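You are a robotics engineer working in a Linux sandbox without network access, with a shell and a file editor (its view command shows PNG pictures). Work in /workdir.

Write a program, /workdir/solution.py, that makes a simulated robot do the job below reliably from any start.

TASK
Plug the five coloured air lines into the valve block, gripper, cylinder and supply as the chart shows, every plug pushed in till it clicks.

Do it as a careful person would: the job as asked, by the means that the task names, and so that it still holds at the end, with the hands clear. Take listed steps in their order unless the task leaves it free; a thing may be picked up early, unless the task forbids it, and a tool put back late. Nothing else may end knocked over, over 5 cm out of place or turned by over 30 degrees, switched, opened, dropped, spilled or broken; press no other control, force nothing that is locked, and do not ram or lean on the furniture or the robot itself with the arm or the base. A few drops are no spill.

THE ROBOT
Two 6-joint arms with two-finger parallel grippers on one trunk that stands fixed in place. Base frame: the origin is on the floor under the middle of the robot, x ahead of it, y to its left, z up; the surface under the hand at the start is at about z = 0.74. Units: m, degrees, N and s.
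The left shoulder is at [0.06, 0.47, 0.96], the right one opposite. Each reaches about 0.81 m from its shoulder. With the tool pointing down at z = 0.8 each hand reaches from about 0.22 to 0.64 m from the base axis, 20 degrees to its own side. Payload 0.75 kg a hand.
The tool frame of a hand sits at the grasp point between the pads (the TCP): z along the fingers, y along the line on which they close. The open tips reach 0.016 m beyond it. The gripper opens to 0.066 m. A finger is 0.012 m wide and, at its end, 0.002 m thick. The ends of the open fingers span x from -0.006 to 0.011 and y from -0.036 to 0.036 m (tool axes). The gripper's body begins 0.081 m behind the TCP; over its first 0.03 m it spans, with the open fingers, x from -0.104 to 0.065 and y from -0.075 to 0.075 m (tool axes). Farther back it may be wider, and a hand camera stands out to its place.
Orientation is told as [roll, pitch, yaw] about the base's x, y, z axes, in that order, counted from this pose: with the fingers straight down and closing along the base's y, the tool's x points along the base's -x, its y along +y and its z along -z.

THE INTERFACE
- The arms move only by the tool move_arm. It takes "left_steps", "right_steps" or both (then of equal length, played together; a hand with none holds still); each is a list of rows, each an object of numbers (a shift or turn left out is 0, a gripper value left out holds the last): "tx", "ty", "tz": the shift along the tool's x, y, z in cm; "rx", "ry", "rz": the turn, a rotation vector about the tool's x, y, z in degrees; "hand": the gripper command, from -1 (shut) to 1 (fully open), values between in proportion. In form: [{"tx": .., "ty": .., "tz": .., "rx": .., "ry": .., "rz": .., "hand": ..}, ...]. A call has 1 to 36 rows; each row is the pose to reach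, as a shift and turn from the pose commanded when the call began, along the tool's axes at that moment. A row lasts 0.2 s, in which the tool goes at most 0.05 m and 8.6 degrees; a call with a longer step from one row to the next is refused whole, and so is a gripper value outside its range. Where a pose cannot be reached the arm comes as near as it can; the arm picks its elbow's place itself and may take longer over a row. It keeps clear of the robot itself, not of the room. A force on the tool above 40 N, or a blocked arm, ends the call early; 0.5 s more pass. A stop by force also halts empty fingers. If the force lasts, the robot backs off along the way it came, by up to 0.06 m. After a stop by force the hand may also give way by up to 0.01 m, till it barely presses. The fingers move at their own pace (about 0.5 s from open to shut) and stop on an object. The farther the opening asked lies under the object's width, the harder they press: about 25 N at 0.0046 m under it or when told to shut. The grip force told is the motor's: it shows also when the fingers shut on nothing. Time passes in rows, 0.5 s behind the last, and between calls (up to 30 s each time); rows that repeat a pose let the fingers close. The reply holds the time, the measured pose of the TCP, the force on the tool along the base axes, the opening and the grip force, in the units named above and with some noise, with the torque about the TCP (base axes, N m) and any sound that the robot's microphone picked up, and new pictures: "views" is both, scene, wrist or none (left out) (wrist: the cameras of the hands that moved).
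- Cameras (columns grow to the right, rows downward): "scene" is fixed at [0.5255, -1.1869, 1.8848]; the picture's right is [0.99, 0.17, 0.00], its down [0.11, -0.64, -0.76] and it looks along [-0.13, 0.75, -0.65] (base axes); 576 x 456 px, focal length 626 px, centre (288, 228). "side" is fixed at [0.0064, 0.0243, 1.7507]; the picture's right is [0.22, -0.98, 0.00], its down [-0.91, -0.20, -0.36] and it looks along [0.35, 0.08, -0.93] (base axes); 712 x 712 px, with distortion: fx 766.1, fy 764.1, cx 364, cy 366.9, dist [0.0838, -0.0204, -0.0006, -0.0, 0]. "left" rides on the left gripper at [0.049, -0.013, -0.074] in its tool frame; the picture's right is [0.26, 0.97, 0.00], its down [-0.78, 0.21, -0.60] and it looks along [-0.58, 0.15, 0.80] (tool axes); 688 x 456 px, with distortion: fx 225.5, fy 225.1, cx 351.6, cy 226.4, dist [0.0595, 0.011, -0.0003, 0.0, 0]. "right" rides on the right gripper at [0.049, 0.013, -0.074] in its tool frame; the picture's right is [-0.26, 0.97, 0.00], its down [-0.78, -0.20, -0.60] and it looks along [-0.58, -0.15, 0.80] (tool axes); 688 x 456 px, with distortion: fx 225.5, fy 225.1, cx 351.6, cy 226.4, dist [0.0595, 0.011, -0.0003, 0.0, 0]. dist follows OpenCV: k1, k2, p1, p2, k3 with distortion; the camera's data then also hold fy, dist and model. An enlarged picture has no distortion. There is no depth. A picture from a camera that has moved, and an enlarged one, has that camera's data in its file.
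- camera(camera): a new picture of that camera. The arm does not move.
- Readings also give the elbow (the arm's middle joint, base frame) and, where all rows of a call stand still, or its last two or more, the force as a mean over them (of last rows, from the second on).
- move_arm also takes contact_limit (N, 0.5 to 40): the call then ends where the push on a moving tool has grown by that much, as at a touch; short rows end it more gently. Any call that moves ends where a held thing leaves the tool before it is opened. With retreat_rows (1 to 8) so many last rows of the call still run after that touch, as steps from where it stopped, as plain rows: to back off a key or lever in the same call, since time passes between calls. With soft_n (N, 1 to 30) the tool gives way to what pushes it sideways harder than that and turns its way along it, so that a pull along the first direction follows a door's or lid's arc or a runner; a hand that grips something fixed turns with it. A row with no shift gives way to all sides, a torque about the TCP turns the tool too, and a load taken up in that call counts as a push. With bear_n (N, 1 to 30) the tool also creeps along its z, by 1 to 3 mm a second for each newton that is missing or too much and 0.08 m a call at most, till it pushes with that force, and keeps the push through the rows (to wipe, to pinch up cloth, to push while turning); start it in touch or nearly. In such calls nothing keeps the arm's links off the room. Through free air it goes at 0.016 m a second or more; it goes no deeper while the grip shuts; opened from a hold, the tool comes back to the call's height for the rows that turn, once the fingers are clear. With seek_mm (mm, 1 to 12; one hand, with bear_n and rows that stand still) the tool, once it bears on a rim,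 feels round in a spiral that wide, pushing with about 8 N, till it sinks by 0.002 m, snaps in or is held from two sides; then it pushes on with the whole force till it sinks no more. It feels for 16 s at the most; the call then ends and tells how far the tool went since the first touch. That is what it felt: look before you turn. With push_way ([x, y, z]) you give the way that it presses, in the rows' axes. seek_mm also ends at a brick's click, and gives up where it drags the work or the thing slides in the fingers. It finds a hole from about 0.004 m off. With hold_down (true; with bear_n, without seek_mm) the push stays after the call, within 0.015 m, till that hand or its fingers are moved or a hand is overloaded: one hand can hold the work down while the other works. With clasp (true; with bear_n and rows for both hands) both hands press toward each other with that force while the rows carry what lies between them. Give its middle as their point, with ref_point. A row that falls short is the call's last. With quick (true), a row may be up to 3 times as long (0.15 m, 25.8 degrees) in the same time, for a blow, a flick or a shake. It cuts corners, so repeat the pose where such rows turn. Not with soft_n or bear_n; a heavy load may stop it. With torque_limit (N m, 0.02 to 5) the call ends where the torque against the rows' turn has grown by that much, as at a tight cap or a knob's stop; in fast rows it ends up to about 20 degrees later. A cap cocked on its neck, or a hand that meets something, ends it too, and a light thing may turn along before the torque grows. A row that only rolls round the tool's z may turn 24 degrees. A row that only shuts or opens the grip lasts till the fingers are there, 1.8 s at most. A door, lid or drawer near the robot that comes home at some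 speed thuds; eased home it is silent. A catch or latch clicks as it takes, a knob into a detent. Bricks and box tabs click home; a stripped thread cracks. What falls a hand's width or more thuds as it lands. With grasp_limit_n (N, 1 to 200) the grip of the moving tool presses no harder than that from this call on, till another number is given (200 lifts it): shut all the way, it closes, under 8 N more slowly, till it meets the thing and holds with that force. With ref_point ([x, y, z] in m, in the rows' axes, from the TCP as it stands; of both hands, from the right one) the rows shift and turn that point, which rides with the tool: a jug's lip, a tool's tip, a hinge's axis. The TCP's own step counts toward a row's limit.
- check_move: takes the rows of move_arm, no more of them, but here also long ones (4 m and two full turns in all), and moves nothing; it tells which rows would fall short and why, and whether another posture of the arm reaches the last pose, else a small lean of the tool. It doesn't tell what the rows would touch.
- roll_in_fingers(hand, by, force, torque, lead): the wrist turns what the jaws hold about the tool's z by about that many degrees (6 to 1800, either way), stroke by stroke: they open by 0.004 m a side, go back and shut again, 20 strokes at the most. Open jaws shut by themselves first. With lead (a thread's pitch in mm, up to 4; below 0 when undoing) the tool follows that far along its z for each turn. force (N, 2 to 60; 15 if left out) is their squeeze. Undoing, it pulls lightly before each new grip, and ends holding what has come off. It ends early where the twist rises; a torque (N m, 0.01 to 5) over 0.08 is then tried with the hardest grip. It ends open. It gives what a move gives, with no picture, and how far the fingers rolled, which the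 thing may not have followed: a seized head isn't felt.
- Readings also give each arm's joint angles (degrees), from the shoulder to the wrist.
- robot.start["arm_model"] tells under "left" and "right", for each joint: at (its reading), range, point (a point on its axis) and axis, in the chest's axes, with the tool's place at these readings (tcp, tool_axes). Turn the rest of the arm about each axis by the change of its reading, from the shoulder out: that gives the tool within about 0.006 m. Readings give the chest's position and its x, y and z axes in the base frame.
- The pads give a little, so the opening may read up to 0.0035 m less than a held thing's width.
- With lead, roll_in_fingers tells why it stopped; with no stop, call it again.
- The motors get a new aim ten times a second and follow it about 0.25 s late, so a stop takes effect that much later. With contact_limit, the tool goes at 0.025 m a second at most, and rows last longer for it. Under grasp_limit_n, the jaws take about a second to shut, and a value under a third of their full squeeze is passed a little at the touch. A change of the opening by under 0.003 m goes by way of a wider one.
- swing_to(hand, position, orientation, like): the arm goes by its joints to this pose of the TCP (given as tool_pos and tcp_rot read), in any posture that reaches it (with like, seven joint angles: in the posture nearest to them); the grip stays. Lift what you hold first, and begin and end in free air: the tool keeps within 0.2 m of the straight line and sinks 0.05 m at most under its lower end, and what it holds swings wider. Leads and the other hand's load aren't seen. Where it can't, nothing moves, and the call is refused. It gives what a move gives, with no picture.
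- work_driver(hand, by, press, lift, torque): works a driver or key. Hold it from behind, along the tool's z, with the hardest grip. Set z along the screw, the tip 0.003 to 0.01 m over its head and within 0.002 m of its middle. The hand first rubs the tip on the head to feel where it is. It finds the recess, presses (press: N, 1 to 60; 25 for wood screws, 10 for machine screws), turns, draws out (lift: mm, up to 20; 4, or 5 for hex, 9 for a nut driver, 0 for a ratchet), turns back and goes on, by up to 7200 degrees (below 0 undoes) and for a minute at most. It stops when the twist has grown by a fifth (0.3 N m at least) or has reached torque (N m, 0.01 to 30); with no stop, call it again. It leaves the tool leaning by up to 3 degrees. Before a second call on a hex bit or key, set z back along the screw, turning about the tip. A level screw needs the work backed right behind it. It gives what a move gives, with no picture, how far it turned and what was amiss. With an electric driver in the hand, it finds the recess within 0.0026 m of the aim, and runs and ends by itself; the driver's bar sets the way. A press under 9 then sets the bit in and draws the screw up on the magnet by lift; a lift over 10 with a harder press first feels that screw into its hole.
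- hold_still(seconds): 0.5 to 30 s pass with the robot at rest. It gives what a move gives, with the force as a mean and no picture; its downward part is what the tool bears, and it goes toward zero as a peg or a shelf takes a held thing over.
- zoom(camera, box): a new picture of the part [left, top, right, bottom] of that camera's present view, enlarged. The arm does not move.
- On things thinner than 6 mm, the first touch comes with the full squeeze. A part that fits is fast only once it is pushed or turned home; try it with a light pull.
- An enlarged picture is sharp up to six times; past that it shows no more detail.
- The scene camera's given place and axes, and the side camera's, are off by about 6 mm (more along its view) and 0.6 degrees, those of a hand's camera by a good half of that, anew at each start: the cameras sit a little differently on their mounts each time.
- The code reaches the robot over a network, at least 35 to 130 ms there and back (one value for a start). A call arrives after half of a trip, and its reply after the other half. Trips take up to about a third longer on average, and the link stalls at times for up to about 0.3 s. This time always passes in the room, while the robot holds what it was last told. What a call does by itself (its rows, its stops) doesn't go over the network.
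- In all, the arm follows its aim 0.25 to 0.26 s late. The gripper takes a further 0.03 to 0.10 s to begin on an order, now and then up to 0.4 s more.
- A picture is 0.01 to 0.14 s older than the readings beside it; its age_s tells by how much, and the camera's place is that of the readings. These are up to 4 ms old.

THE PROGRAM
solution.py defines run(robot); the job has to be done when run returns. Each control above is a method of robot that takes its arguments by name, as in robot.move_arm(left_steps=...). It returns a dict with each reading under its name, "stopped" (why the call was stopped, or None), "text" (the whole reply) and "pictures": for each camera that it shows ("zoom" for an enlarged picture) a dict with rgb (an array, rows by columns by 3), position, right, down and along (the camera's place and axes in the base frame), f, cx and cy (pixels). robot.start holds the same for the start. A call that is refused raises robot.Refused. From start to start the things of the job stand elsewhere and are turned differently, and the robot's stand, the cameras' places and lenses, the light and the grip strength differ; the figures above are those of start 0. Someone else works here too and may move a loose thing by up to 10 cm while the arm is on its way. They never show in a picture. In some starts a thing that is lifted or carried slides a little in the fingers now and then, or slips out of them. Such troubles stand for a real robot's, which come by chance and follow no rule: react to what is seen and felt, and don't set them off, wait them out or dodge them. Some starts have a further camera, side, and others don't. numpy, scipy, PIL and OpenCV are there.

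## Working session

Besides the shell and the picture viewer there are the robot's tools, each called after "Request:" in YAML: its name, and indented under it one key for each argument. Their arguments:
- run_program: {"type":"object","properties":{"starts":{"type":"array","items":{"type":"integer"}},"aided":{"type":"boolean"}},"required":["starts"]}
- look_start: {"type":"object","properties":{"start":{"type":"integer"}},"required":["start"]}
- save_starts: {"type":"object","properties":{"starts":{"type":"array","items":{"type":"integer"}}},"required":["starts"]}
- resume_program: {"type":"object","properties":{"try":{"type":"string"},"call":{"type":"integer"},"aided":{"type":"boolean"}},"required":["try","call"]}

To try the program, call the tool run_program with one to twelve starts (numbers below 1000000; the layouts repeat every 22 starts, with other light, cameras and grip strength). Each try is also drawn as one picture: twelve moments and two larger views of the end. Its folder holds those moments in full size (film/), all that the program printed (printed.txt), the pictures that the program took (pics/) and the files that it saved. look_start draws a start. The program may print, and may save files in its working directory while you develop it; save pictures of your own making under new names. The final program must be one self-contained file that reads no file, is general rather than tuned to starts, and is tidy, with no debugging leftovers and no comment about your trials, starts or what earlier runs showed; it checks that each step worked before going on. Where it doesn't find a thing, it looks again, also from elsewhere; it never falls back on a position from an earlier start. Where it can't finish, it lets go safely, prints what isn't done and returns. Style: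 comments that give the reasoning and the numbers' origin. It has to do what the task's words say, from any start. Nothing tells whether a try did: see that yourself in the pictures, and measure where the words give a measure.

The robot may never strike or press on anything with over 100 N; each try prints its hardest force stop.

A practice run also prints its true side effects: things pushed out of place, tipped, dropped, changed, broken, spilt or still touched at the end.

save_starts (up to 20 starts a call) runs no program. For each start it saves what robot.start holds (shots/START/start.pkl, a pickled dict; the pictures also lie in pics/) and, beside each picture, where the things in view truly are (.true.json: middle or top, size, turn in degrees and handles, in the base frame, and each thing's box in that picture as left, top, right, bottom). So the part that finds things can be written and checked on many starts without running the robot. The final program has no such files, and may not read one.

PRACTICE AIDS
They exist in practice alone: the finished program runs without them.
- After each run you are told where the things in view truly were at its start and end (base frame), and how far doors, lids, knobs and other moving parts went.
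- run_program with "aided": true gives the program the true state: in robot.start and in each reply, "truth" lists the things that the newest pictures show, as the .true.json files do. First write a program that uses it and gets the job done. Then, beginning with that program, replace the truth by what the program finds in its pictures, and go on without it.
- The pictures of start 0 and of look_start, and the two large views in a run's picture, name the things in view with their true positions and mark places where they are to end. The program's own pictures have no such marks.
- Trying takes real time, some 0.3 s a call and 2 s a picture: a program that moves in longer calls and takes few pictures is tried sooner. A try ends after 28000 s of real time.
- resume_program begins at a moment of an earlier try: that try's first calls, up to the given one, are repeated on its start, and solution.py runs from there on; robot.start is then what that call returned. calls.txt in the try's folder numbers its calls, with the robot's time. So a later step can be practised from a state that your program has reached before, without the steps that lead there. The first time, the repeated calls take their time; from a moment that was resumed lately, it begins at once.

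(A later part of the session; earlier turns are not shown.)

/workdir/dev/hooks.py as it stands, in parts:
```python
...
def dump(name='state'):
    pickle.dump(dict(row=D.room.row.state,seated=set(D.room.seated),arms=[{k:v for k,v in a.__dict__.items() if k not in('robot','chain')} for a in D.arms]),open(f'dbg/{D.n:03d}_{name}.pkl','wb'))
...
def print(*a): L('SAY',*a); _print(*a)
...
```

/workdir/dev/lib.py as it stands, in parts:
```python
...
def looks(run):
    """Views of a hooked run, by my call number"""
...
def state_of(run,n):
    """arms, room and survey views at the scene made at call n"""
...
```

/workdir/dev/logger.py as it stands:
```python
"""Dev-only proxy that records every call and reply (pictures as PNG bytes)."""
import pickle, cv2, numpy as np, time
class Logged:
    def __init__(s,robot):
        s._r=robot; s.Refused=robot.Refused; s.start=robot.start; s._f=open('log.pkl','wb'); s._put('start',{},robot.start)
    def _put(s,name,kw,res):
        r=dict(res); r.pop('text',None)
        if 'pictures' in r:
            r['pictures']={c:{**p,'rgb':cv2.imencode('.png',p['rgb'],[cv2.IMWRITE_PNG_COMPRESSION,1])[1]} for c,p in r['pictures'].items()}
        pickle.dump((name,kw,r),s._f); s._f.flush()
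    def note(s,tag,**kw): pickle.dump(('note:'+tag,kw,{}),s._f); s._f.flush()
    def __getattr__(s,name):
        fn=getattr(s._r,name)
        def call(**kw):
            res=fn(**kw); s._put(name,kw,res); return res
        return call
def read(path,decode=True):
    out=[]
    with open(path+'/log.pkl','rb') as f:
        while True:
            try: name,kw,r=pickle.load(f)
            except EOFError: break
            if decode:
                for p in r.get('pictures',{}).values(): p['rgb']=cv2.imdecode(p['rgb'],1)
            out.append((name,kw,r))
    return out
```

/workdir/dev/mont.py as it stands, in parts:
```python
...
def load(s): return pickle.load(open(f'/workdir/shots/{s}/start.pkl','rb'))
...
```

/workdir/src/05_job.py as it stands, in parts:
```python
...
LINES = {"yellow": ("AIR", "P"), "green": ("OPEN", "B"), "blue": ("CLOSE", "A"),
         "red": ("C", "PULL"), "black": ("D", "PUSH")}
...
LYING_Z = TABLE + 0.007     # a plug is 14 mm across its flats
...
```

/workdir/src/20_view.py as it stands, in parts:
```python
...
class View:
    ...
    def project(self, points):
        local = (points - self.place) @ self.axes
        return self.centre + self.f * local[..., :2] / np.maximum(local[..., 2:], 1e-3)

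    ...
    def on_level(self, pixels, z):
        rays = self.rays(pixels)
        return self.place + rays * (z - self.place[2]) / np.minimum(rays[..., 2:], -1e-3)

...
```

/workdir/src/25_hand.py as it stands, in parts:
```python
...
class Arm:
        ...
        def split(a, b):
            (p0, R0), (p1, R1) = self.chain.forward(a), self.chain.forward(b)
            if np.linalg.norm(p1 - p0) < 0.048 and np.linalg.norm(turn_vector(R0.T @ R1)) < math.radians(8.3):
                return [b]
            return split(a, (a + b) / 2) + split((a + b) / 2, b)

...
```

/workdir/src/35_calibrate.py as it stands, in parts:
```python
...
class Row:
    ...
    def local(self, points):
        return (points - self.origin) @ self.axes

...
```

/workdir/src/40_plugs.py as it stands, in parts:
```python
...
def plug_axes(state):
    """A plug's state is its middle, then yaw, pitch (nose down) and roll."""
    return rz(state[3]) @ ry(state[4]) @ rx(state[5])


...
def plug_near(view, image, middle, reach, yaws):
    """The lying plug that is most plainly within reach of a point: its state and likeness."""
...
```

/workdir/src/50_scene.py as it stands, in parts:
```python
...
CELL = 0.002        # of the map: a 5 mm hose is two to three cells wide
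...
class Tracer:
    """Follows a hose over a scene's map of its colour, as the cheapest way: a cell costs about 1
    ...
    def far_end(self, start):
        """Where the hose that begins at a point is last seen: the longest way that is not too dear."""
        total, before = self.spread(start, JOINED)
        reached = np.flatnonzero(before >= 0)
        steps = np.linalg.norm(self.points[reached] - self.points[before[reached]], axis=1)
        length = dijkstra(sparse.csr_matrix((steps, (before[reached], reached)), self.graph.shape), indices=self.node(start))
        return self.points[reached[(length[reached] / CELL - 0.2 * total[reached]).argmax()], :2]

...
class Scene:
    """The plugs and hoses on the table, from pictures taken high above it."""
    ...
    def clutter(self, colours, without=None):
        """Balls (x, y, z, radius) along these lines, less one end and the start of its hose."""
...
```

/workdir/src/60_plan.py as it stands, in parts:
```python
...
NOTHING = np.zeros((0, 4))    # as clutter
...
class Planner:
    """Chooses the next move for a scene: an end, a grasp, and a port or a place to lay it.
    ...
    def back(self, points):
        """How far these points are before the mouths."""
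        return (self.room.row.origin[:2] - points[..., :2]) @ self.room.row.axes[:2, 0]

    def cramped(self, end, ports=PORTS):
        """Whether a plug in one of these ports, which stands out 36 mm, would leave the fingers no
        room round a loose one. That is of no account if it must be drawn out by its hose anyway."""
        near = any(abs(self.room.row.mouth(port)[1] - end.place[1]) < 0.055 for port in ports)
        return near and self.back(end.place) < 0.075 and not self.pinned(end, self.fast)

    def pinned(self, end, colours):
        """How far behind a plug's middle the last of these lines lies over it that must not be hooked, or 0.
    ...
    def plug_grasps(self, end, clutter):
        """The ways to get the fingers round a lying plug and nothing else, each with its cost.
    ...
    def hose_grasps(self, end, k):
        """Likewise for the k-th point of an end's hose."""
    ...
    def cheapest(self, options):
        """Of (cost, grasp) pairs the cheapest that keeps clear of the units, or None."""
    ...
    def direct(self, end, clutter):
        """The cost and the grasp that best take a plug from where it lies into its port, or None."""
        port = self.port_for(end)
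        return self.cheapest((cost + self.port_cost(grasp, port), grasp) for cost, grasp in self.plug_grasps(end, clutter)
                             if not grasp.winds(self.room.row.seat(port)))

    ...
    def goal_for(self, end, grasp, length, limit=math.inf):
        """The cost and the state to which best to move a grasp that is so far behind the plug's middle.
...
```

View /workdir/v/a.png

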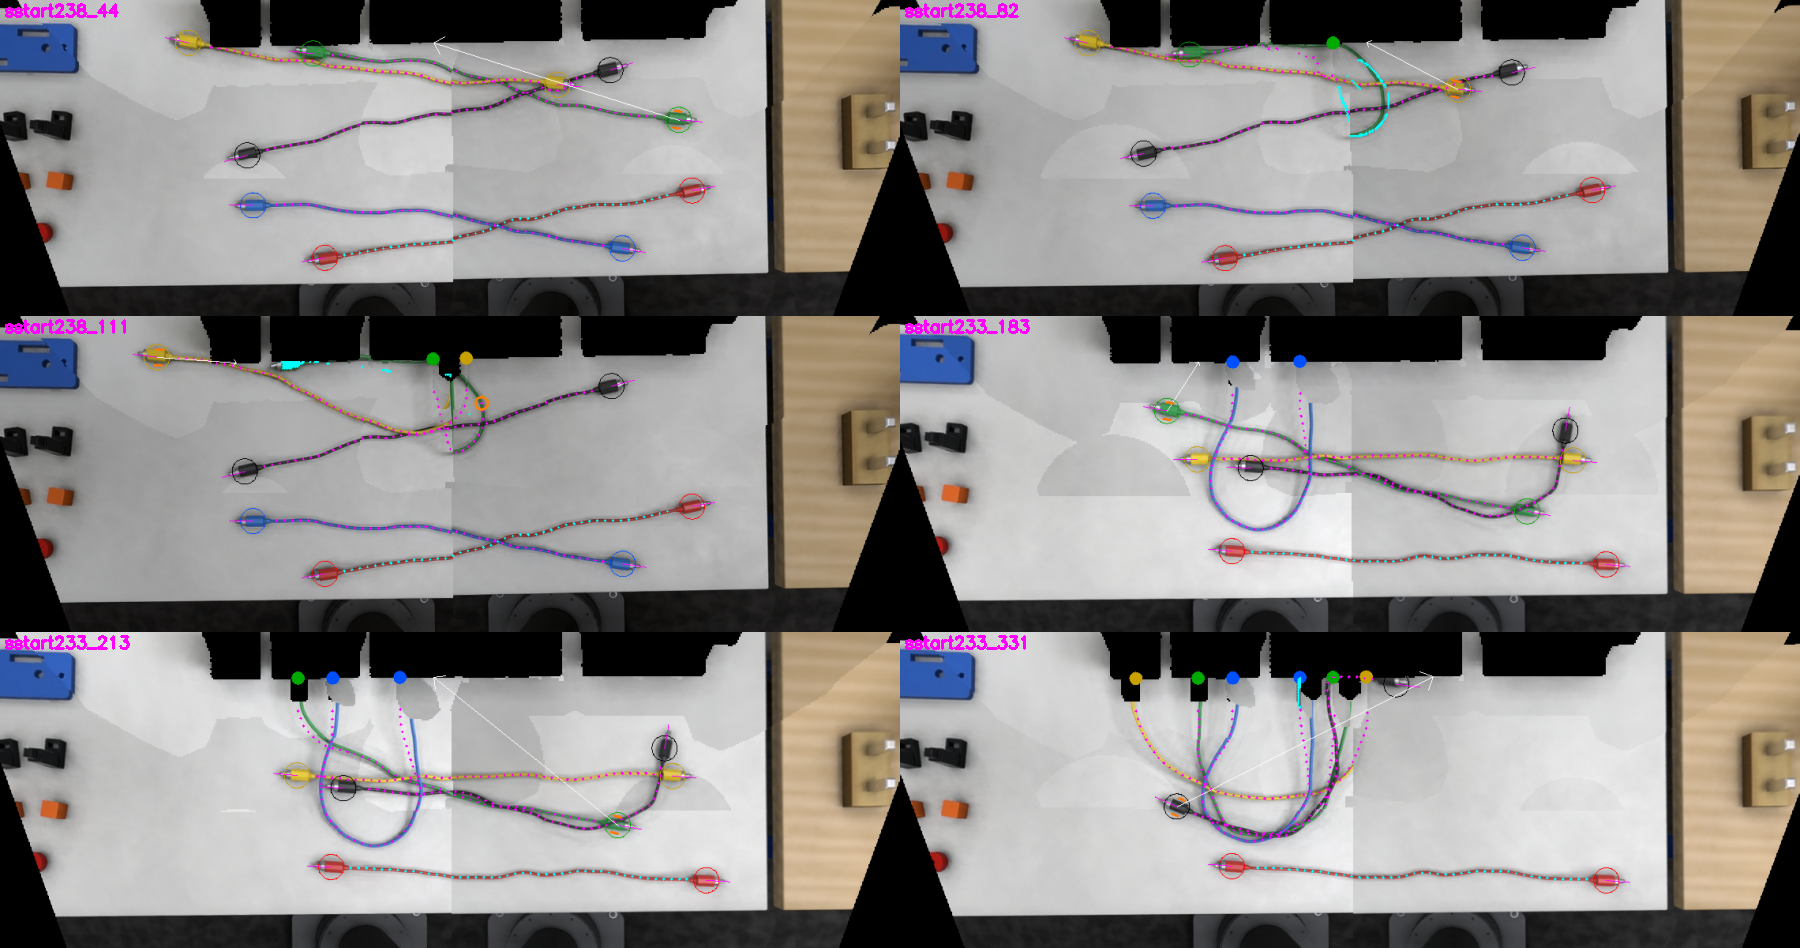

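```bash
cd /workdir/dev && cat > t_why.py <<'E'
from lib import *
run,n,colour=sys.argv[1],int(sys.argv[2]),sys.argv[3]
arms,room,views=state_of(run,n); sc=Scene(views,room); pl=Planner(sc,arms,[],collections.Counter(),float(os.environ.get("NUDGE",0)))
loc=lambda p:np.round(room.row.local(np.array([*p[:2],0]))[:2]*1e3)
for end in sc.ends[colour]:
    if end.port: continue
    print('END',loc(end.place),'state',end.state is not None,'missing',round(end.missing,3),'cramped',pl.cramped(end),'pinned',pl.pinned(end,pl.fast),pl.pinned(end,LINES),'direct0',bool(pl.direct(end,NOTHING)),'direct',bool(pl.direct(end,sc.clutter(LINES,end))),'n',len(end.hose))
    if len(sys.argv)>4 and not pl.back(end.place)<float(sys.argv[4]): continue
    cl=sc.clutter(LINES,end); H=[]
    for arm in arms:
        b=pl.cheapest(o for o in pl.plug_grasps(end,cl) if o[1].arm is arm)
        if b: H.append((*b,0))
    for k in range(4,len(end.hose)-4,3):
        op=list(pl.hose_grasps(end,k))
        for arm in arms:
            b=pl.cheapest(o for o in op if o[1].arm is arm)
            if b: H.append((b[0]+2+0.1*k,b[1],0.024+0.005*k))
    for c,g,l in H:
        go=pl.goal_for(end,g,l)
        print('  ',g.arm.side,round(l*1e3),loc(g.state),round(c,1),go and (round(go[0],1),loc(go[1])))
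E
python3 t_why.py 035_start238 44 green 0.05; python3 t_why.py 035_start233 331 black 0.05;  python3 t_why.py 035_start238 82 green 0.05
```

```text
END [-11. -97.] state True missing 0.0 cramped True pinned 0 0.025 direct0 True direct False n 86
   left 134 [ -22. -231.] 8.4 (np.float64(25.6), array([-180., -230.]))
   left 149 [ -24. -246.] 7.6 (np.float64(26.1), array([-195., -230.]))
   left 164 [ -30. -260.] 8.3 (np.float64(26.2), array([-195., -275.]))
   left 179 [ -35. -274.] 10.1 (np.float64(27.2), array([-180., -335.]))
   right 299 [ -74. -386.] 10.3 (np.float64(22.0), array([-225., -425.]))
   right 314 [ -80. -400.] 9.2 (np.float64(22.5), array([-225., -440.]))
   right 329 [ -82. -415.] 8.3 (np.float64(39.6), array([-240., -455.]))
   right 344 [ -82. -430.] 8.6 (np.float64(41.4), array([-240., -455.]))
   right 359 [ -85. -445.] 8.9 (np.float64(128.3), array([-270., -440.]))
   right 374 [ -89. -459.] 9.2 None
   right 389 [ -92. -474.] 9.5 None
   right 404 [ -95. -489.] 9.8 (np.float64(103.5), array([-270., -515.]))
   right 419 [ -97. -503.] 10.1 None
END [-103. -559.] state True missing 0.0 cramped False pinned 0 0.0 direct0 True direct True n 86
END [-162.  -50.] state True missing 0.0 cramped False pinned 0.299 0.299 direct0 True direct True n 82
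END [ -10. -330.] state True missing 0.0 cramped True pinned 0.0 0.0 direct0 False direct False n 82
END [-11. -67.] state True missing 0.0 cramped True pinned 0 0.0 direct0 False direct False n 36
```

```bash
cd /workdir/dev && cat > t_foot.py <<'E'
from lib import *
for a in sys.argv[1:]:
    run,ns,colour=a.split(':')
    for n in map(int,ns.split(',')):
        arms,room,views=state_of(run,n); sc=Scene(views,room); tr=Tracer(sc,colour)
        loc=lambda p:np.round(room.row.local(np.array([*p[:2],0]))[:2]*1e3)
        thick = ndimage.gaussian_filter(sc.maps[colour], 0.005 / CELL)
        peaks = np.argwhere((thick == ndimage.maximum_filter(thick, 9)) & (thick > 0.3))
        out=[]
        for cell in sorted(map(tuple, peaks), key=lambda cell: -thick[cell])[:6]:
            if sc.sources[colour][cell]<0: out.append(f'{loc(sc.places[cell])} th{thick[cell]:.2f} nosrc'); continue
            view, image = views[sc.sources[colour][cell]], sc.images[colour][sc.sources[colour][cell]]
            middle = view.on_level(view.project(sc.grids[colour][cell]), LYING_Z)
            st,li=plug_near(view, image * (view.inside > 0), middle, 0.008, np.radians(np.arange(0, 360, 15)))
            tail=st[:3]-0.024*plug_axes(st)[:,0]
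            if li>0.45: out.append(f'{loc(st)} yaw{np.degrees(st[3]):.0f} th{thick[cell]:.2f} li{li:.2f} far{1e3*np.linalg.norm(tr.far_end(tail[:2])-tail[:2]):.0f}')
        print(run,n,' | '.join(out))
E
python3 t_foot.py 035_start238:82,111,144,174,212,241,269,309,404:green 035_start233:246,278,306,331,367,398,430,444:black; ls ../runs | awk -F_ '{print $1}' | uniq -c | tr '\n' ' '; ls -d ../runs/*/dbg | wc -l; df -h /workdir | tail -1
```

```text
035_start238 82 [-11. -67.] yaw91 th0.85 li0.92 far143
035_start238 111 [-11. -63.] yaw107 th0.67 li0.56 far30
035_start238 144 [ -9. -64.] yaw100 th0.73 li0.73 far31
035_start238 174 [ -9. -64.] yaw100 th0.72 li0.73 far32
035_start238 212 [ -9. -64.] yaw100 th0.74 li0.78 far31 | [ -40. -269.] yaw5 th0.32 li0.56 far41
035_start238 241 [-11. -62.] yaw104 th0.70 li0.61 far28 | [-109. -273.] yaw185 th0.31 li0.56 far53
035_start238 269 [ -6. -70.] yaw90 th0.68 li0.67 far205 | [ -59. -265.] yaw15 th0.44 li0.67 far221 | [-105. -272.] yaw185 th0.39 li0.67 far220 | [-139. -262.] yaw170 th0.36 li0.56 far231
035_start238 309 [ -5. -89.] yaw88 th0.69 li0.61 far87 | [ -36. -270.] yaw13 th0.31 li0.51 far30
035_start238 404 [ -6. -87.] yaw90 th0.69 li0.63 far88
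035_start233 246 [  -4. -322.] yaw270 th0.61 li0.65 far44 | [-152. -112.] yaw60 th0.59 li0.61 far138 | [-144.  -97.] yaw61 th0.41 li0.61 far153 | [-186. -246.] yaw131 th0.40 li0.62 far192 | [-191. -188.] yaw253 th0.32 li0.56 far104
035_start233 278 [ -14. -326.] yaw250 th0.67 li0.58 far40 | [-150.  -92.] yaw62 th0.59 li0.60 far152 | [-152.  -96.] yaw60 th0.46 li0.57 far149 | [-182. -247.] yaw140 th0.33 li0.61 far193 | [-191. -161.] yaw236 th0.31 li0.56 far125
035_start233 306 [-158.  -74.] yaw57 th0.77 li0.82 far200 | [ -12. -326.] yaw252 th0.65 li0.57 far41 | [-188. -227.] yaw140 th0.39 li0.57 far184 | [-196. -138.] yaw237 th0.33 li0.50 far188 | [ -85. -270.] yaw0 th0.32 li0.49 far215 | [-187. -123.] yaw70 th0.32 li0.53 far177
035_start233 331 [-162.  -50.] yaw66 th0.74 li0.88 far243 | [ -10. -330.] yaw262 th0.70 li0.64 far309 | [ -10. -240.] yaw-3 th0.47 li0.45 far238 | [-124. -252.] yaw335 th0.36 li0.59 far203 | [ -11. -209.] yaw0 th0.34 li0.59 far213 | [-198. -155.] yaw253 th0.33 li0.53 far222
035_start233 367 [  -4. -326.] yaw285 th0.64 li0.59 far162 | [ -49. -364.] yaw270 th0.43 li0.64 far108
035_start233 398 [ -11. -325.] yaw260 th0.68 li0.66 far166 | [ -48. -371.] yaw270 th0.45 li0.64 far104
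035_start233 430 [ -46. -362.] yaw15 th0.45 li0.63 far111
035_start233 444 [ -46. -364.] yaw12 th0.44 li0.63 far111 | [ -32. -250.] yaw60 th0.38 li0.46 far169
      1 003       1 004       1 006       1 007       1 008       6 009       1 010       4 011       1 012       4 013       8 014       1 015       1 016       1 017       1 018       1 019       1 020       1 021       8 022       8 023       4 024       1 025       1 026       6 027       1 028      12 029      12 030      12 031      12 032      12 033      12 034      12 035 116
/dev/vda        252G  8.8G   73G  11% /
```

```bash
cd /workdir/dev && ls; cat hooks.py 2>/dev/null | head -120; cat x_res.py; cat ../src/20_view.py | sed -n 1,75p
```

```text
__pycache__
ba0.py
ba1.py
base.py
brief.sh
build.py
c1.py
c2.py
ed.py
edge.py
fr.py
fr2.py
h1.py
h2.py
hooks.py
k1.py
kin.py
lay2.py
layouts.py
lib.py
lk.py
lk2.py
logger.py
m2.py
m3.py
mk_ports.py
mo.py
mont.py
p1.py
p2.py
p3.py
p4.py
p5.py
pl.py
pushes.py
pushes2.py
s1.py
s2.py
s3.py
seg.sh
sm.sh
st.py
t1.py
t2.py
t3.py
t4.py
t5.py
t6.py
t7.py
t_click.py
t_cmd.py
t_edge.py
t_edge2.py
t_first.py
t_foot.py
t_hg.py
t_hold.py
t_hooks.py
t_hover.py
t_j.py
t_pics.py
t_range.py
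t_reg.py
t_scene.py
t_shove.py
t_unj.py
t_why.py
t_wind.py
u1.py
viz.py
x_cal.py
x_hang.py
x_p.py
x_pull.py
x_res.py
x_seat.py
x_settle.py
# ---------------------------------------------------------------- dev hooks
import os,sys,pickle,time,traceback
exec(open('/workdir/dev/viz.py').read())
class D: n=0; t=0; truth={}; log=None; last=None; looks=[]; fits=[]; k=0; arms=[]; room=None
def L(*a):
    D.log.write(f'[{D.n:3d} {D.t:5.0f}] '+' '.join(np.array2string(np.asarray(x),precision=1,suppress_small=True,max_line_width=200) if isinstance(x,np.ndarray) else f'{x:.2f}' if isinstance(x,float) else str(x) for x in a)+'\n'); D.log.flush()
def J(name,im):
    D.k+=1; cv2.imwrite(f'dbg/{D.n:03d}_{name}.jpg',np.clip(im,0,255).astype(np.uint8)[...,::-1],[cv2.IMWRITE_JPEG_QUALITY,88])
class Proxy:
    def __init__(s,r): s._r=r; s.Refused=r.Refused; s.start=r.start
    def __getattr__(s,name):
        fn=getattr(s._r,name)
        def call(**kw):
            r=fn(**kw); D.n+=1; D.t=r.get('time_s',D.t); D.last=r
            if 'truth' in r: D.truth=r['truth']
            if r.get('stopped'): L('STOP',r['stopped'])
            if r.get('heard'): L('heard',r['heard'])
            return r
        return call
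def hook(owner,name,after=None,before=None):
    fn=owner[name] if isinstance(owner,dict) else getattr(owner,name)
    def w(*a,**k):
        if before: before(*a,**k)
        r=fn(*a,**k)
        if after:
            try: after(r,*a,**k)
            except Exception: L('hook error',traceback.format_exc())
        return r
    if isinstance(owner,dict): owner[name]=w
    else: setattr(owner,name,w)
GL=globals()
def near_truth(colour,p):
    c=[np.array(t['centre']) for t in D.truth if t['name']==colour+' hose plug']
    return min(c,key=lambda c:np.linalg.norm(c-p)) if c else p*np.nan
def _look(v,arm,box):
    v.n=D.n; D.view=v
    with open('looks.pkl','ab') as f: pickle.dump(dict(n=D.n,side=arm.side,joints=v.joints,width=arm.width,place=v.place,axes=v.axes,tool=v.tool,f=v.f,centre=v.centre,box=box,truth=[t for t in D.truth if 'plug' in t['name']]),f)
hook(Arm,'look',_look)
def _fit(r,*a): D.fit=r; D.fits=D.fits[-20:]+[r]
hook(GL,'fit_outline',_fit)
def _pn(r,*a): D.pn=r
hook(GL,'port_near',_pn)
def _pl(r,*a): D.pl=r
hook(GL,'plug_near',_pl)
def _adj(r,row,S): D.adj=r[1],[len(s) for s in S.values()]
hook(GL,'adjust',_adj)
def dump(name='state'):
    pickle.dump(dict(row=D.room.row.state,seated=set(D.room.seated),arms=[{k:v for k,v in a.__dict__.items() if k not in('robot','chain')} for a in D.arms]),open(f'dbg/{D.n:03d}_{name}.pkl','wb'))
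def _cal(r,arms,room):
    D.arms=arms; D.room=room; L('calibrated',room.row.state*1e3,'rms',D.adj[0]*1e3,D.adj[1])
hook(GL,'calibrate',_cal)
def _scene(r,sc,views,room):
    D.scene=sc; dump()
    L('scene',[v.n for v in views],' '.join(f"{c[:3]}:{''.join(('S' if sc.shows_in(c,e.port) else 's') if e.port else 'L' if e.state is not None else 'H' if e.overhangs else '?' for e in E)}{len(E[0].hose)*5 if E else 0}" for c,E in sc.ends.items()))
    J('scene',scene_pic(sc)); D.t0=time.process_time()
hook(Scene,'__init__',_scene)
def _choose(m,pl):
    if not m: L('NO MOVE'); return
    end,g,goal=m; J('scene',scene_pic(pl.scene,2,m))
    L('MOVE',end.colour,'hose' if g.hose else 'plug',g.arm.side,D.room.row.local(g.state[:3])[:2]*1e3,round(math.degrees(wrap(g.state[3]))),'t/l',np.degrees([g.tilt,g.lean]),'w/a',np.array([g.width,g.along])*1e3,'->',goal if isinstance(goal,str) else D.room.row.local(goal[:3])[:2]*1e3,'cpu',time.process_time()-D.t0)
hook(Planner,'choose',_choose)
def _grip(r,arm,w,*a): L('  grip',w*1e3,'->',arm.width*1e3,'tip z',(arm.pose()[0]+arm.pose()[1]@TIP)[2]*1e3-740,'F',arm.force)
hook(Arm,'grip',_grip)
def _hover(x,arm,colour,state):
    L(' hover like',float(D.pl[1]),'share',float(max(f[1] for f in D.fits[-3:])),'moved',(x[:3]-state[:3])*1e3,np.degrees(x[3:]-state[3:]),'vs truth',(x[:3]-near_truth(colour,x[:3]))*1e3)
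    J('hover',draw(D.view,plug_parts(x)))
hook(GL,'look_at_plug',_hover)
def _hose(x,arm,colour,state):
    L(' hose moved',(x[:3]-state[:3])*1e3,np.degrees(x[3]-state[3]))
    J('hose',draw(D.view,plug_parts(x,[turned([(-.01,.0025),(.01,.0025)],12)])))
hook(GL,'look_at_hose',_hose)
def _hold(r,hold,colour):
    v=hold.view; c=hold.parts(v.tool,hold.state,(np.zeros((1,3)),))[0][0]
    L(' hold share',float(D.fit[1]),hold.state[:3]*1e3,np.degrees(hold.state[3:]),'vs truth',(c-near_truth(colour,c))*1e3)
    J('hold',draw(v,hold.parts(v.tool,hold.state,(BODY,SLEEVE,*STEEL))))
hook(GL,'look_at_hold',_hold)
def _port(m,room,hold,colour,port):
    v=D.view; L(' port',port,'fit',D.pn[1],None if m is None else (m-room.row.mouth(port))*1e3)
    im=draw(v,hold.parts(v.tool,hold.state,(BODY,SLEEVE,*STEEL)))
    c=m if m is not None else room.row.mouth(port)
    J('hold',draw(v,[c+np.c_[np.zeros(24),circle(r,24)] for r in(0.0038,0.008)],im,(0,255,255)))
hook(GL,'look_at_port',_port)
def _seat(r,room,arm,colour,port):
    m=room.row.mouth(port); t=near_truth(colour,m)
    L(' seat',port,'share',float(max(f[1] for f in D.fits[-6:])),'port',float(D.pn[1]),None if r is None else (round(r[1]*1e3,1),np.round(np.degrees(r[0][3:])).tolist(),np.round((D.view.on_level(D.pn[0],PORT_Z)-m)*1e3,1).tolist()),'truth x',t[0]*1e3)
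    if r is not None:
        c=D.view.on_level(D.pn[0],PORT_Z)
        J('seat',draw(D.view,[c+np.c_[np.zeros(24),circle(0.0072,24)]],draw(D.view,plug_parts(r[0])),(0,255,255)))
hook(GL,'look_at_seat',_seat)
def _push0(arm,p,R,way): D.push=arm,p,R,way; L(' push from',(arm.pose()[0]-p)*1e3,np.degrees(turn_vector(arm.pose()[1]@R.T)))
def _push(ok,arm,p,R,way): D.push=None; L(' pushed',ok)
D.push=None
hook(GL,'push_home',_push,_push0)
def _cmd(r,arm,aims,width=None,**k):
    if D.push: L('   at',(arm.pose()[0]-D.push[1])*1e3,'F',arm.force,'w',arm.width*1e3)
hook(Arm,'command',_cmd)
def _settle(left,arm,p,R,*a,**k): L('  settle',(arm.pose()[0]-p)*1e3,'F',arm.force)
hook(Arm,'settle',_settle)
_print=print
def print(*a): L('SAY',*a); _print(*a)
_run=run
def run(robot):
    os.makedirs('dbg',exist_ok=True); D.log=open('log.txt','w'); D.n=0; D.t=0; t=time.time()
    try: _run(Proxy(robot))
    except BaseException: L('CRASH',traceback.format_exc()); raise
    finally: L('end; real',time.time()-t,'cpu',time.process_time(),'MB',__import__('resource').getrusage(0).ru_maxrss//1024,'began',time.strftime('%H:%M',time.gmtime(t)))
def _c0(arm,aims,width=None,**k): D.c0=arm.aim.copy(),arm.joints.copy()
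def _c1(r,arm,aims,width=None,**k):
    with open('cmds.pkl','ab') as f: pickle.dump(dict(n=D.n,side=arm.side,aim0=D.c0[0],j0=D.c0[1],aims=np.array(aims),aim=arm.aim.copy(),j=arm.joints.copy(),F=arm.force,T=D.last[arm.side+'_ft_torque'],stop=r,push=bool(D.push),width=arm.width),f)
hook(Arm,'command',_c1,_c0)
# resume helper: restores the calibration of a hooked run at its scene n
def restore(robot,run,n):
    S=pickle.load(open(f'/workdir/runs/{run}/dbg/{n:03d}_state.pkl','rb'))
    class F: start=pickle.load(open('/workdir/shots/0/start.pkl','rb'))
    arms=[]
    for dd in S['arms']:
        a=Arm(F,dd['side']); a.__dict__.update(dd); a.robot=robot; arms.append(a)
    robot.start=dict(F.start,pictures={s:dict(cx=dd.get('middle',351.6)) for s in('left','right')})
    room=Room(); room.row=Row(*S['row']); room.seated=S['seated']
    room.working=max(arms,key=lambda a:np.linalg.norm(a.pose()[0]-a.rest[0]))
    D.arms=arms; D.room=room
    return arms,room
def snap(robot,name):
    r=robot.zoom(camera='scene',box=[170,20,450,360]); J(name,r['pictures']['zoom']['rgb'])
# ---- Pictures --------------------------------------------------------------------------------------

class View:
    """An enlarged picture (a plain pinhole), white-balanced, with the camera's place and axes."""

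    def __init__(self, picture, place=None, axes=None):
        rgb = picture["rgb"].astype(np.float32)
        top, low = rgb.max(2), rgb.min(2)
        grey = (top > 70) & (top < 250) & (low > 0.72 * top)    # table, steel and paper
        if grey.sum() > 500:
            cast = np.median(rgb[grey] / rgb[grey].mean(1, keepdims=True), 0)
            rgb = np.where(top[..., None] < 250, rgb / cast, np.minimum(rgb / np.minimum(cast, 1), 255))
        self.rgb = rgb.astype(np.float32)
        self.f, self.centre = picture["f"], np.array([picture["cx"], picture["cy"]])
        self.place, self.axes = (place, axes) if place is not None else camera_pose(picture)

    def project(self, points):
        local = (points - self.place) @ self.axes
        return self.centre + self.f * local[..., :2] / np.maximum(local[..., 2:], 1e-3)

    def rays(self, pixels):
        flat = (np.asarray(pixels, float) - self.centre) / self.f
        return unit(np.concatenate([flat, np.ones_like(flat[..., :1])], -1) @ self.axes.T)

    def on_level(self, pixels, z):
        rays = self.rays(pixels)
        return self.place + rays * (z - self.place[2]) / np.minimum(rays[..., 2:], -1e-3)

    def holds(self, pixels, margin=0):
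        size = np.array(self.rgb.shape[1::-1]) - 1
        return ((pixels >= margin) & (pixels <= size - margin)).all(-1)


def camera_pose(picture):
    u, _, vt = np.linalg.svd(np.column_stack([picture[k] for k in ("right", "down", "along")]))
    return np.array(picture["position"], float), u @ vt


def sample(image, pixels):
    """The picture's values at pixels of any shape; 0 outside it."""
    flat = np.asarray(pixels, np.float32).reshape(-1, 2)
    count = len(flat)
    flat = np.pad(flat, ((0, -count % 1024), (0, 0))).reshape(-1, 1024, 2)
    values = cv2.remap(image, flat, None, cv2.INTER_LINEAR).reshape(-1, *image.shape[2:])
    return values[:count].reshape(*np.shape(pixels)[:-1], *image.shape[2:])


def ramp(x, zero, one):
    """From 0 to 1 between these two values of x, and level beyond them."""
    return np.clip((x - zero) / (one - zero), 0, 1)


def hue_near(rgb, hue, width):
    """1 where the hue is within width of the given one, fading out over half as much again."""
    off = np.abs((cv2.cvtColor(rgb, cv2.COLOR_RGB2HSV)[..., 0] - hue + 180) % 360 - 180)
    return ramp(off, 1.5 * width, width)


def saturation(rgb):
    top = rgb.max(-1)
    return (top - rgb.min(-1)) / (top + 20)    # the 20 keeps the grain of dark parts colourless


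def brass(rgb):
    """1 on the ports' brass, whose hue lies between the orange buttons' and the yellow line's."""
    return (hue_near(rgb, 42, 12) * ramp(saturation(rgb), 0.1, 0.7)).astype(np.float32)


def fit_outline(sights, parts, start, doubt, reaches):
    """Fit convex solids to their outlines in pictures.

    sights: (view, image that is 1 on the solids, image that is 0 where they may be hidden);
    parts(x): each solid's corners; start and doubt: x as expected, and how far off it may be;
    reaches: how far from the outline an edge is sought, round by round (m).
    Gives x and the share of the visible outline that lies on an edge."""
```

```bash
cd /workdir/dev && cat > t_ends.py <<'E'
"""t_ends.py out.pkl glob.. : ends found in every logged scene, against the truth"""
from lib import *
import multiprocessing,time
cv2.setNumThreads(1)
def one(d):
    run=os.path.basename(d); out=[]
    ns=[int(l[1:].split()[0]) for l in open(d+'/log.txt') if ' scene [' in l]
    for n in ns:
        try: arms,room,views=state_of(run,n)
        except Exception as e: continue
        if not any(v.truth for v in views): continue
        t=time.process_time(); sc=Scene(views,room); t=time.process_time()-t
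        for c,E in sc.ends.items():
            T=[]
            for v in views:
                for x in v.truth:
                    p=np.array(x['centre'])
                    if x['name']==c+' hose plug' and all(np.linalg.norm(p-q)>0.006 for q in T): T.append(p)
            loc=lambda p:np.round(room.row.local(np.array([*p[:2],0]))[:2]*1e3)
            ends=[('S',0,None) if e.port else ('L' if e.state is not None else '?',min([np.linalg.norm(e.place-p[:2]) for p in T],default=np.nan),loc(e.place)) for e in E]
            out.append(dict(run=run,n=n,c=c,ends=ends,len=len(E[0].hose)*5 if E else 0,T=[loc(p) for p in T],t=t))
    return out
if __name__=='__main__':
    ds=sorted(d for g in sys.argv[2:] for d in glob.glob('/workdir/runs/'+g) if os.path.exists(d+'/looks.pkl'))
    with multiprocessing.Pool(2) as P: R=sum(P.map(one,ds,1),[])
    pickle.dump(R,open(sys.argv[1],'wb')); print(len(R)//5,'scenes')
E
cat > t_ends2.py <<'E'
import pickle,sys,numpy as np,collections
def bad(r):
    k=''.join(e[0] for e in r['ends']); o=[]
    if not k: return ['none']
    for e in r['ends']:
        if e[0]=='L' and e[1]>0.012: o.append('false')
        if e[0]=='?': o.append('hidden' if e[1]<0.05 else 'lost')
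    if r['len']<370 and not o: o.append('short'+k)
    if r['len']>470: o.append('long')
    return o
A=pickle.load(open(sys.argv[1],'rb')); B=pickle.load(open(sys.argv[2],'rb')) if len(sys.argv)>2 else None
f=lambda r:f"{r['run'][:3]}_{r['run'][9:]}:{r['n']} {r['c'][:3]} {r['len']} "+' '.join(e[0] if e[0]=='S' else f"{e[0]}{e[2].astype(int)}~{1e3*e[1]:.0f}" for e in r['ends'])
for R in filter(None,(A,B)): print(collections.Counter(x for r in R for x in bad(r)),'cpu',np.mean([r['t'] for r in R]).round(2),np.max([r['t'] for r in R]).round(2))
if B:
    for a,b in zip(A,B):
        if bad(a)!=bad(b): print(bad(a),f(a),' => ',bad(b),f(b).split(' ',2)[2])
else:
    for r in A:
        if bad(r): print(bad(r),f(r))
E
export OMP_NUM_THREADS=1 OPENBLAS_NUM_THREADS=1; time timeout 570 python3 t_ends.py /tmp/ends_a.pkl '035_*' '033_*' && python3 t_ends2.py /tmp/ends_a.pkl | cut -c1-120 | head -90
```

```text
353 scenes
Counter({'shortSS': 55, 'false': 53, 'shortSL': 15, 'lost': 8, 'hidden': 4, 'long': 1}) cpu 1.27 1.72
['false'] 033_132:50 bla 430 L[ -77 -617]~7 L[ -50 -148]~12
['shortSL'] 033_133:245 blu 300 S L[-155 -358]~5
['shortSS'] 033_133:276 blu 280 S S
['shortSS'] 033_133:309 blu 290 S S
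['shortSS'] 033_133:335 blu 320 S S
['shortSS'] 033_133:367 blu 320 S S
['shortSS'] 033_133:400 blu 315 S S
['shortSS'] 033_133:438 blu 315 S S
['shortSS'] 033_139:235 gre 310 S S
['shortSS'] 033_139:273 gre 320 S S
['shortSS'] 033_139:304 gre 340 S S
['false'] 033_140:44 bla 435 L[ -34 -562]~14 L[-12 -86]~10
['false'] 033_140:88 bla 435 L[ -28 -537]~12 L[-148  -78]~7
['false'] 033_140:117 bla 430 L[ -28 -536]~13 L[-146  -82]~7
['false'] 033_140:237 bla 440 L[ -29 -536]~11 L[-160  -73]~13
['shortSS'] 033_143:111 gre 300 S S
['shortSS'] 033_143:139 gre 305 S S
['shortSS'] 033_143:170 gre 305 S S
['shortSL'] 033_143:199 yel 235 S L[-112  -77]~9
['shortSS'] 033_143:199 gre 285 S S
['shortSL'] 033_143:225 yel 235 S L[-135  -91]~8
['shortSS'] 033_143:225 gre 290 S S
['shortSS'] 033_143:262 gre 285 S S
['shortSS'] 033_143:290 gre 295 S S
['shortSS'] 033_143:317 gre 340 S S
['shortSS'] 033_143:347 gre 345 S S
['shortSS'] 033_143:378 gre 345 S S
['shortSS'] 033_143:410 gre 340 S S
['hidden'] 033_148:44 blu 425 L[-165  110]~5 ?[-297 -274]~36
['shortSL'] 033_148:257 yel 255 S L[-216 -129]~4
['shortSS'] 033_148:341 blu 360 S S
['false', 'lost'] 035_233:246 bla 155 L[-152 -112]~15 ?[-166 -270]~168
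['lost'] 035_233:278 bla 180 L[-150  -92]~2 ?[-161 -265]~164
['lost'] 035_233:306 bla 285 L[-158  -74]~4 ?[ -65 -264]~84
['false'] 035_233:367 bla 65 S L[ -49 -364]~34
['shortSL'] 035_233:398 bla 95 S L[ -11 -325]~4
['false'] 035_233:430 bla 35 S L[ -46 -362]~31
['false'] 035_233:444 bla 35 S L[ -46 -364]~31
['false'] 035_233:453 bla 30 S L[ -45 -368]~29
['false'] 035_233:466 bla 35 S L[ -45 -362]~30
['false'] 035_233:475 bla 30 S L[ -45 -368]~28
['hidden'] 035_233:484 bla 190 S ?[ -58 -387]~41
['false'] 035_233:510 bla 30 S L[ -44 -363]~29
['false'] 035_233:519 bla 35 S L[ -42 -371]~25
['false'] 035_233:528 bla 185 S L[ -50 -395]~37
['false'] 035_233:542 bla 30 S L[ -44 -364]~29
['false'] 035_233:551 bla 35 S L[ -43 -372]~26
['hidden'] 035_233:560 bla 190 S ?[ -59 -391]~43
['false'] 035_233:569 bla 35 S L[ -42 -367]~26
['false'] 035_238:44 yel 430 L[ -56 -406]~12 L[ 6 60]~11
['shortSL'] 035_238:82 gre 180 S L[-11 -67]~10
['lost'] 035_238:111 gre 175 S ?[ -57 -310]~67
['lost'] 035_238:144 gre 180 S ?[ -48 -305]~56
['lost'] 035_238:174 gre 175 S ?[ -56 -308]~64
['lost'] 035_238:212 gre 185 S ?[ -46 -301]~53
['lost'] 035_238:241 gre 180 S ?[ -50 -307]~60
['false'] 035_238:269 gre 60 S L[ -59 -265]~45
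['false'] 035_238:282 gre 55 S L[ -59 -265]~45
['shortSL'] 035_238:309 gre 150 S L[ -5 -89]~8
['shortSL'] 035_238:339 gre 150 S L[ -8 -87]~10
['false'] 035_238:370 gre 155 S L[-10 -87]~12
['shortSL'] 035_238:404 gre 150 S L[ -6 -87]~9
['shortSL'] 035_238:413 gre 160 S L[-10 -87]~12
['shortSL'] 035_238:422 gre 155 S L[ -5 -85]~10
['shortSL'] 035_238:431 gre 160 S L[-11 -89]~12
['shortSS'] 035_254:217 gre 315 S S
['shortSS'] 035_254:249 gre 315 S S
['shortSS'] 035_254:284 gre 315 S S
['hidden', 'long'] 035_257:296 bla 480 L[-105 -587]~7 ?[-165  -99]~22
['shortSS'] 035_259:133 gre 285 S S
['shortSS'] 035_259:188 gre 330 S S
['shortSS'] 035_259:221 gre 325 S S
['shortSS'] 035_259:251 gre 275 S S
['shortSS'] 035_259:279 gre 275 S S
['shortSS'] 035_259:310 gre 275 S S
['shortSS'] 035_259:335 gre 275 S S
['shortSS'] 035_259:349 gre 275 S S
['shortSS'] 035_259:381 gre 275 S S
['shortSS'] 035_259:411 gre 275 S S
['shortSS'] 035_259:445 gre 275 S S
['false'] 035_260:44 yel 435 L[ -57 -408]~11 L[ 7 62]~15
['false'] 035_260:44 gre 440 L[-104 -561]~8 L[-10 -95]~16
['false'] 035_260:44 blu 435 L[-265 -486]~5 L[-200  -16]~12
['false'] 035_260:44 bla 440 L[-135   -7]~13 L[ -40 -474]~9
['false'] 035_260:75 yel 430 S L[ 7 71]~15
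['false'] 035_260:75 gre 435 L[-103 -561]~8 L[-10 -96]~15
['false'] 035_260:75 blu 435 L[-265 -486]~6 L[-200  -15]~12
['false'] 035_260:75 bla 435 L[ -41 -474]~10 L[-135   -8]~13
['false'] 035_260:99 yel 435 S L[-77 -41]~13
real	4m25.506s
user	8m32.620s
sys	0m6.893s
```

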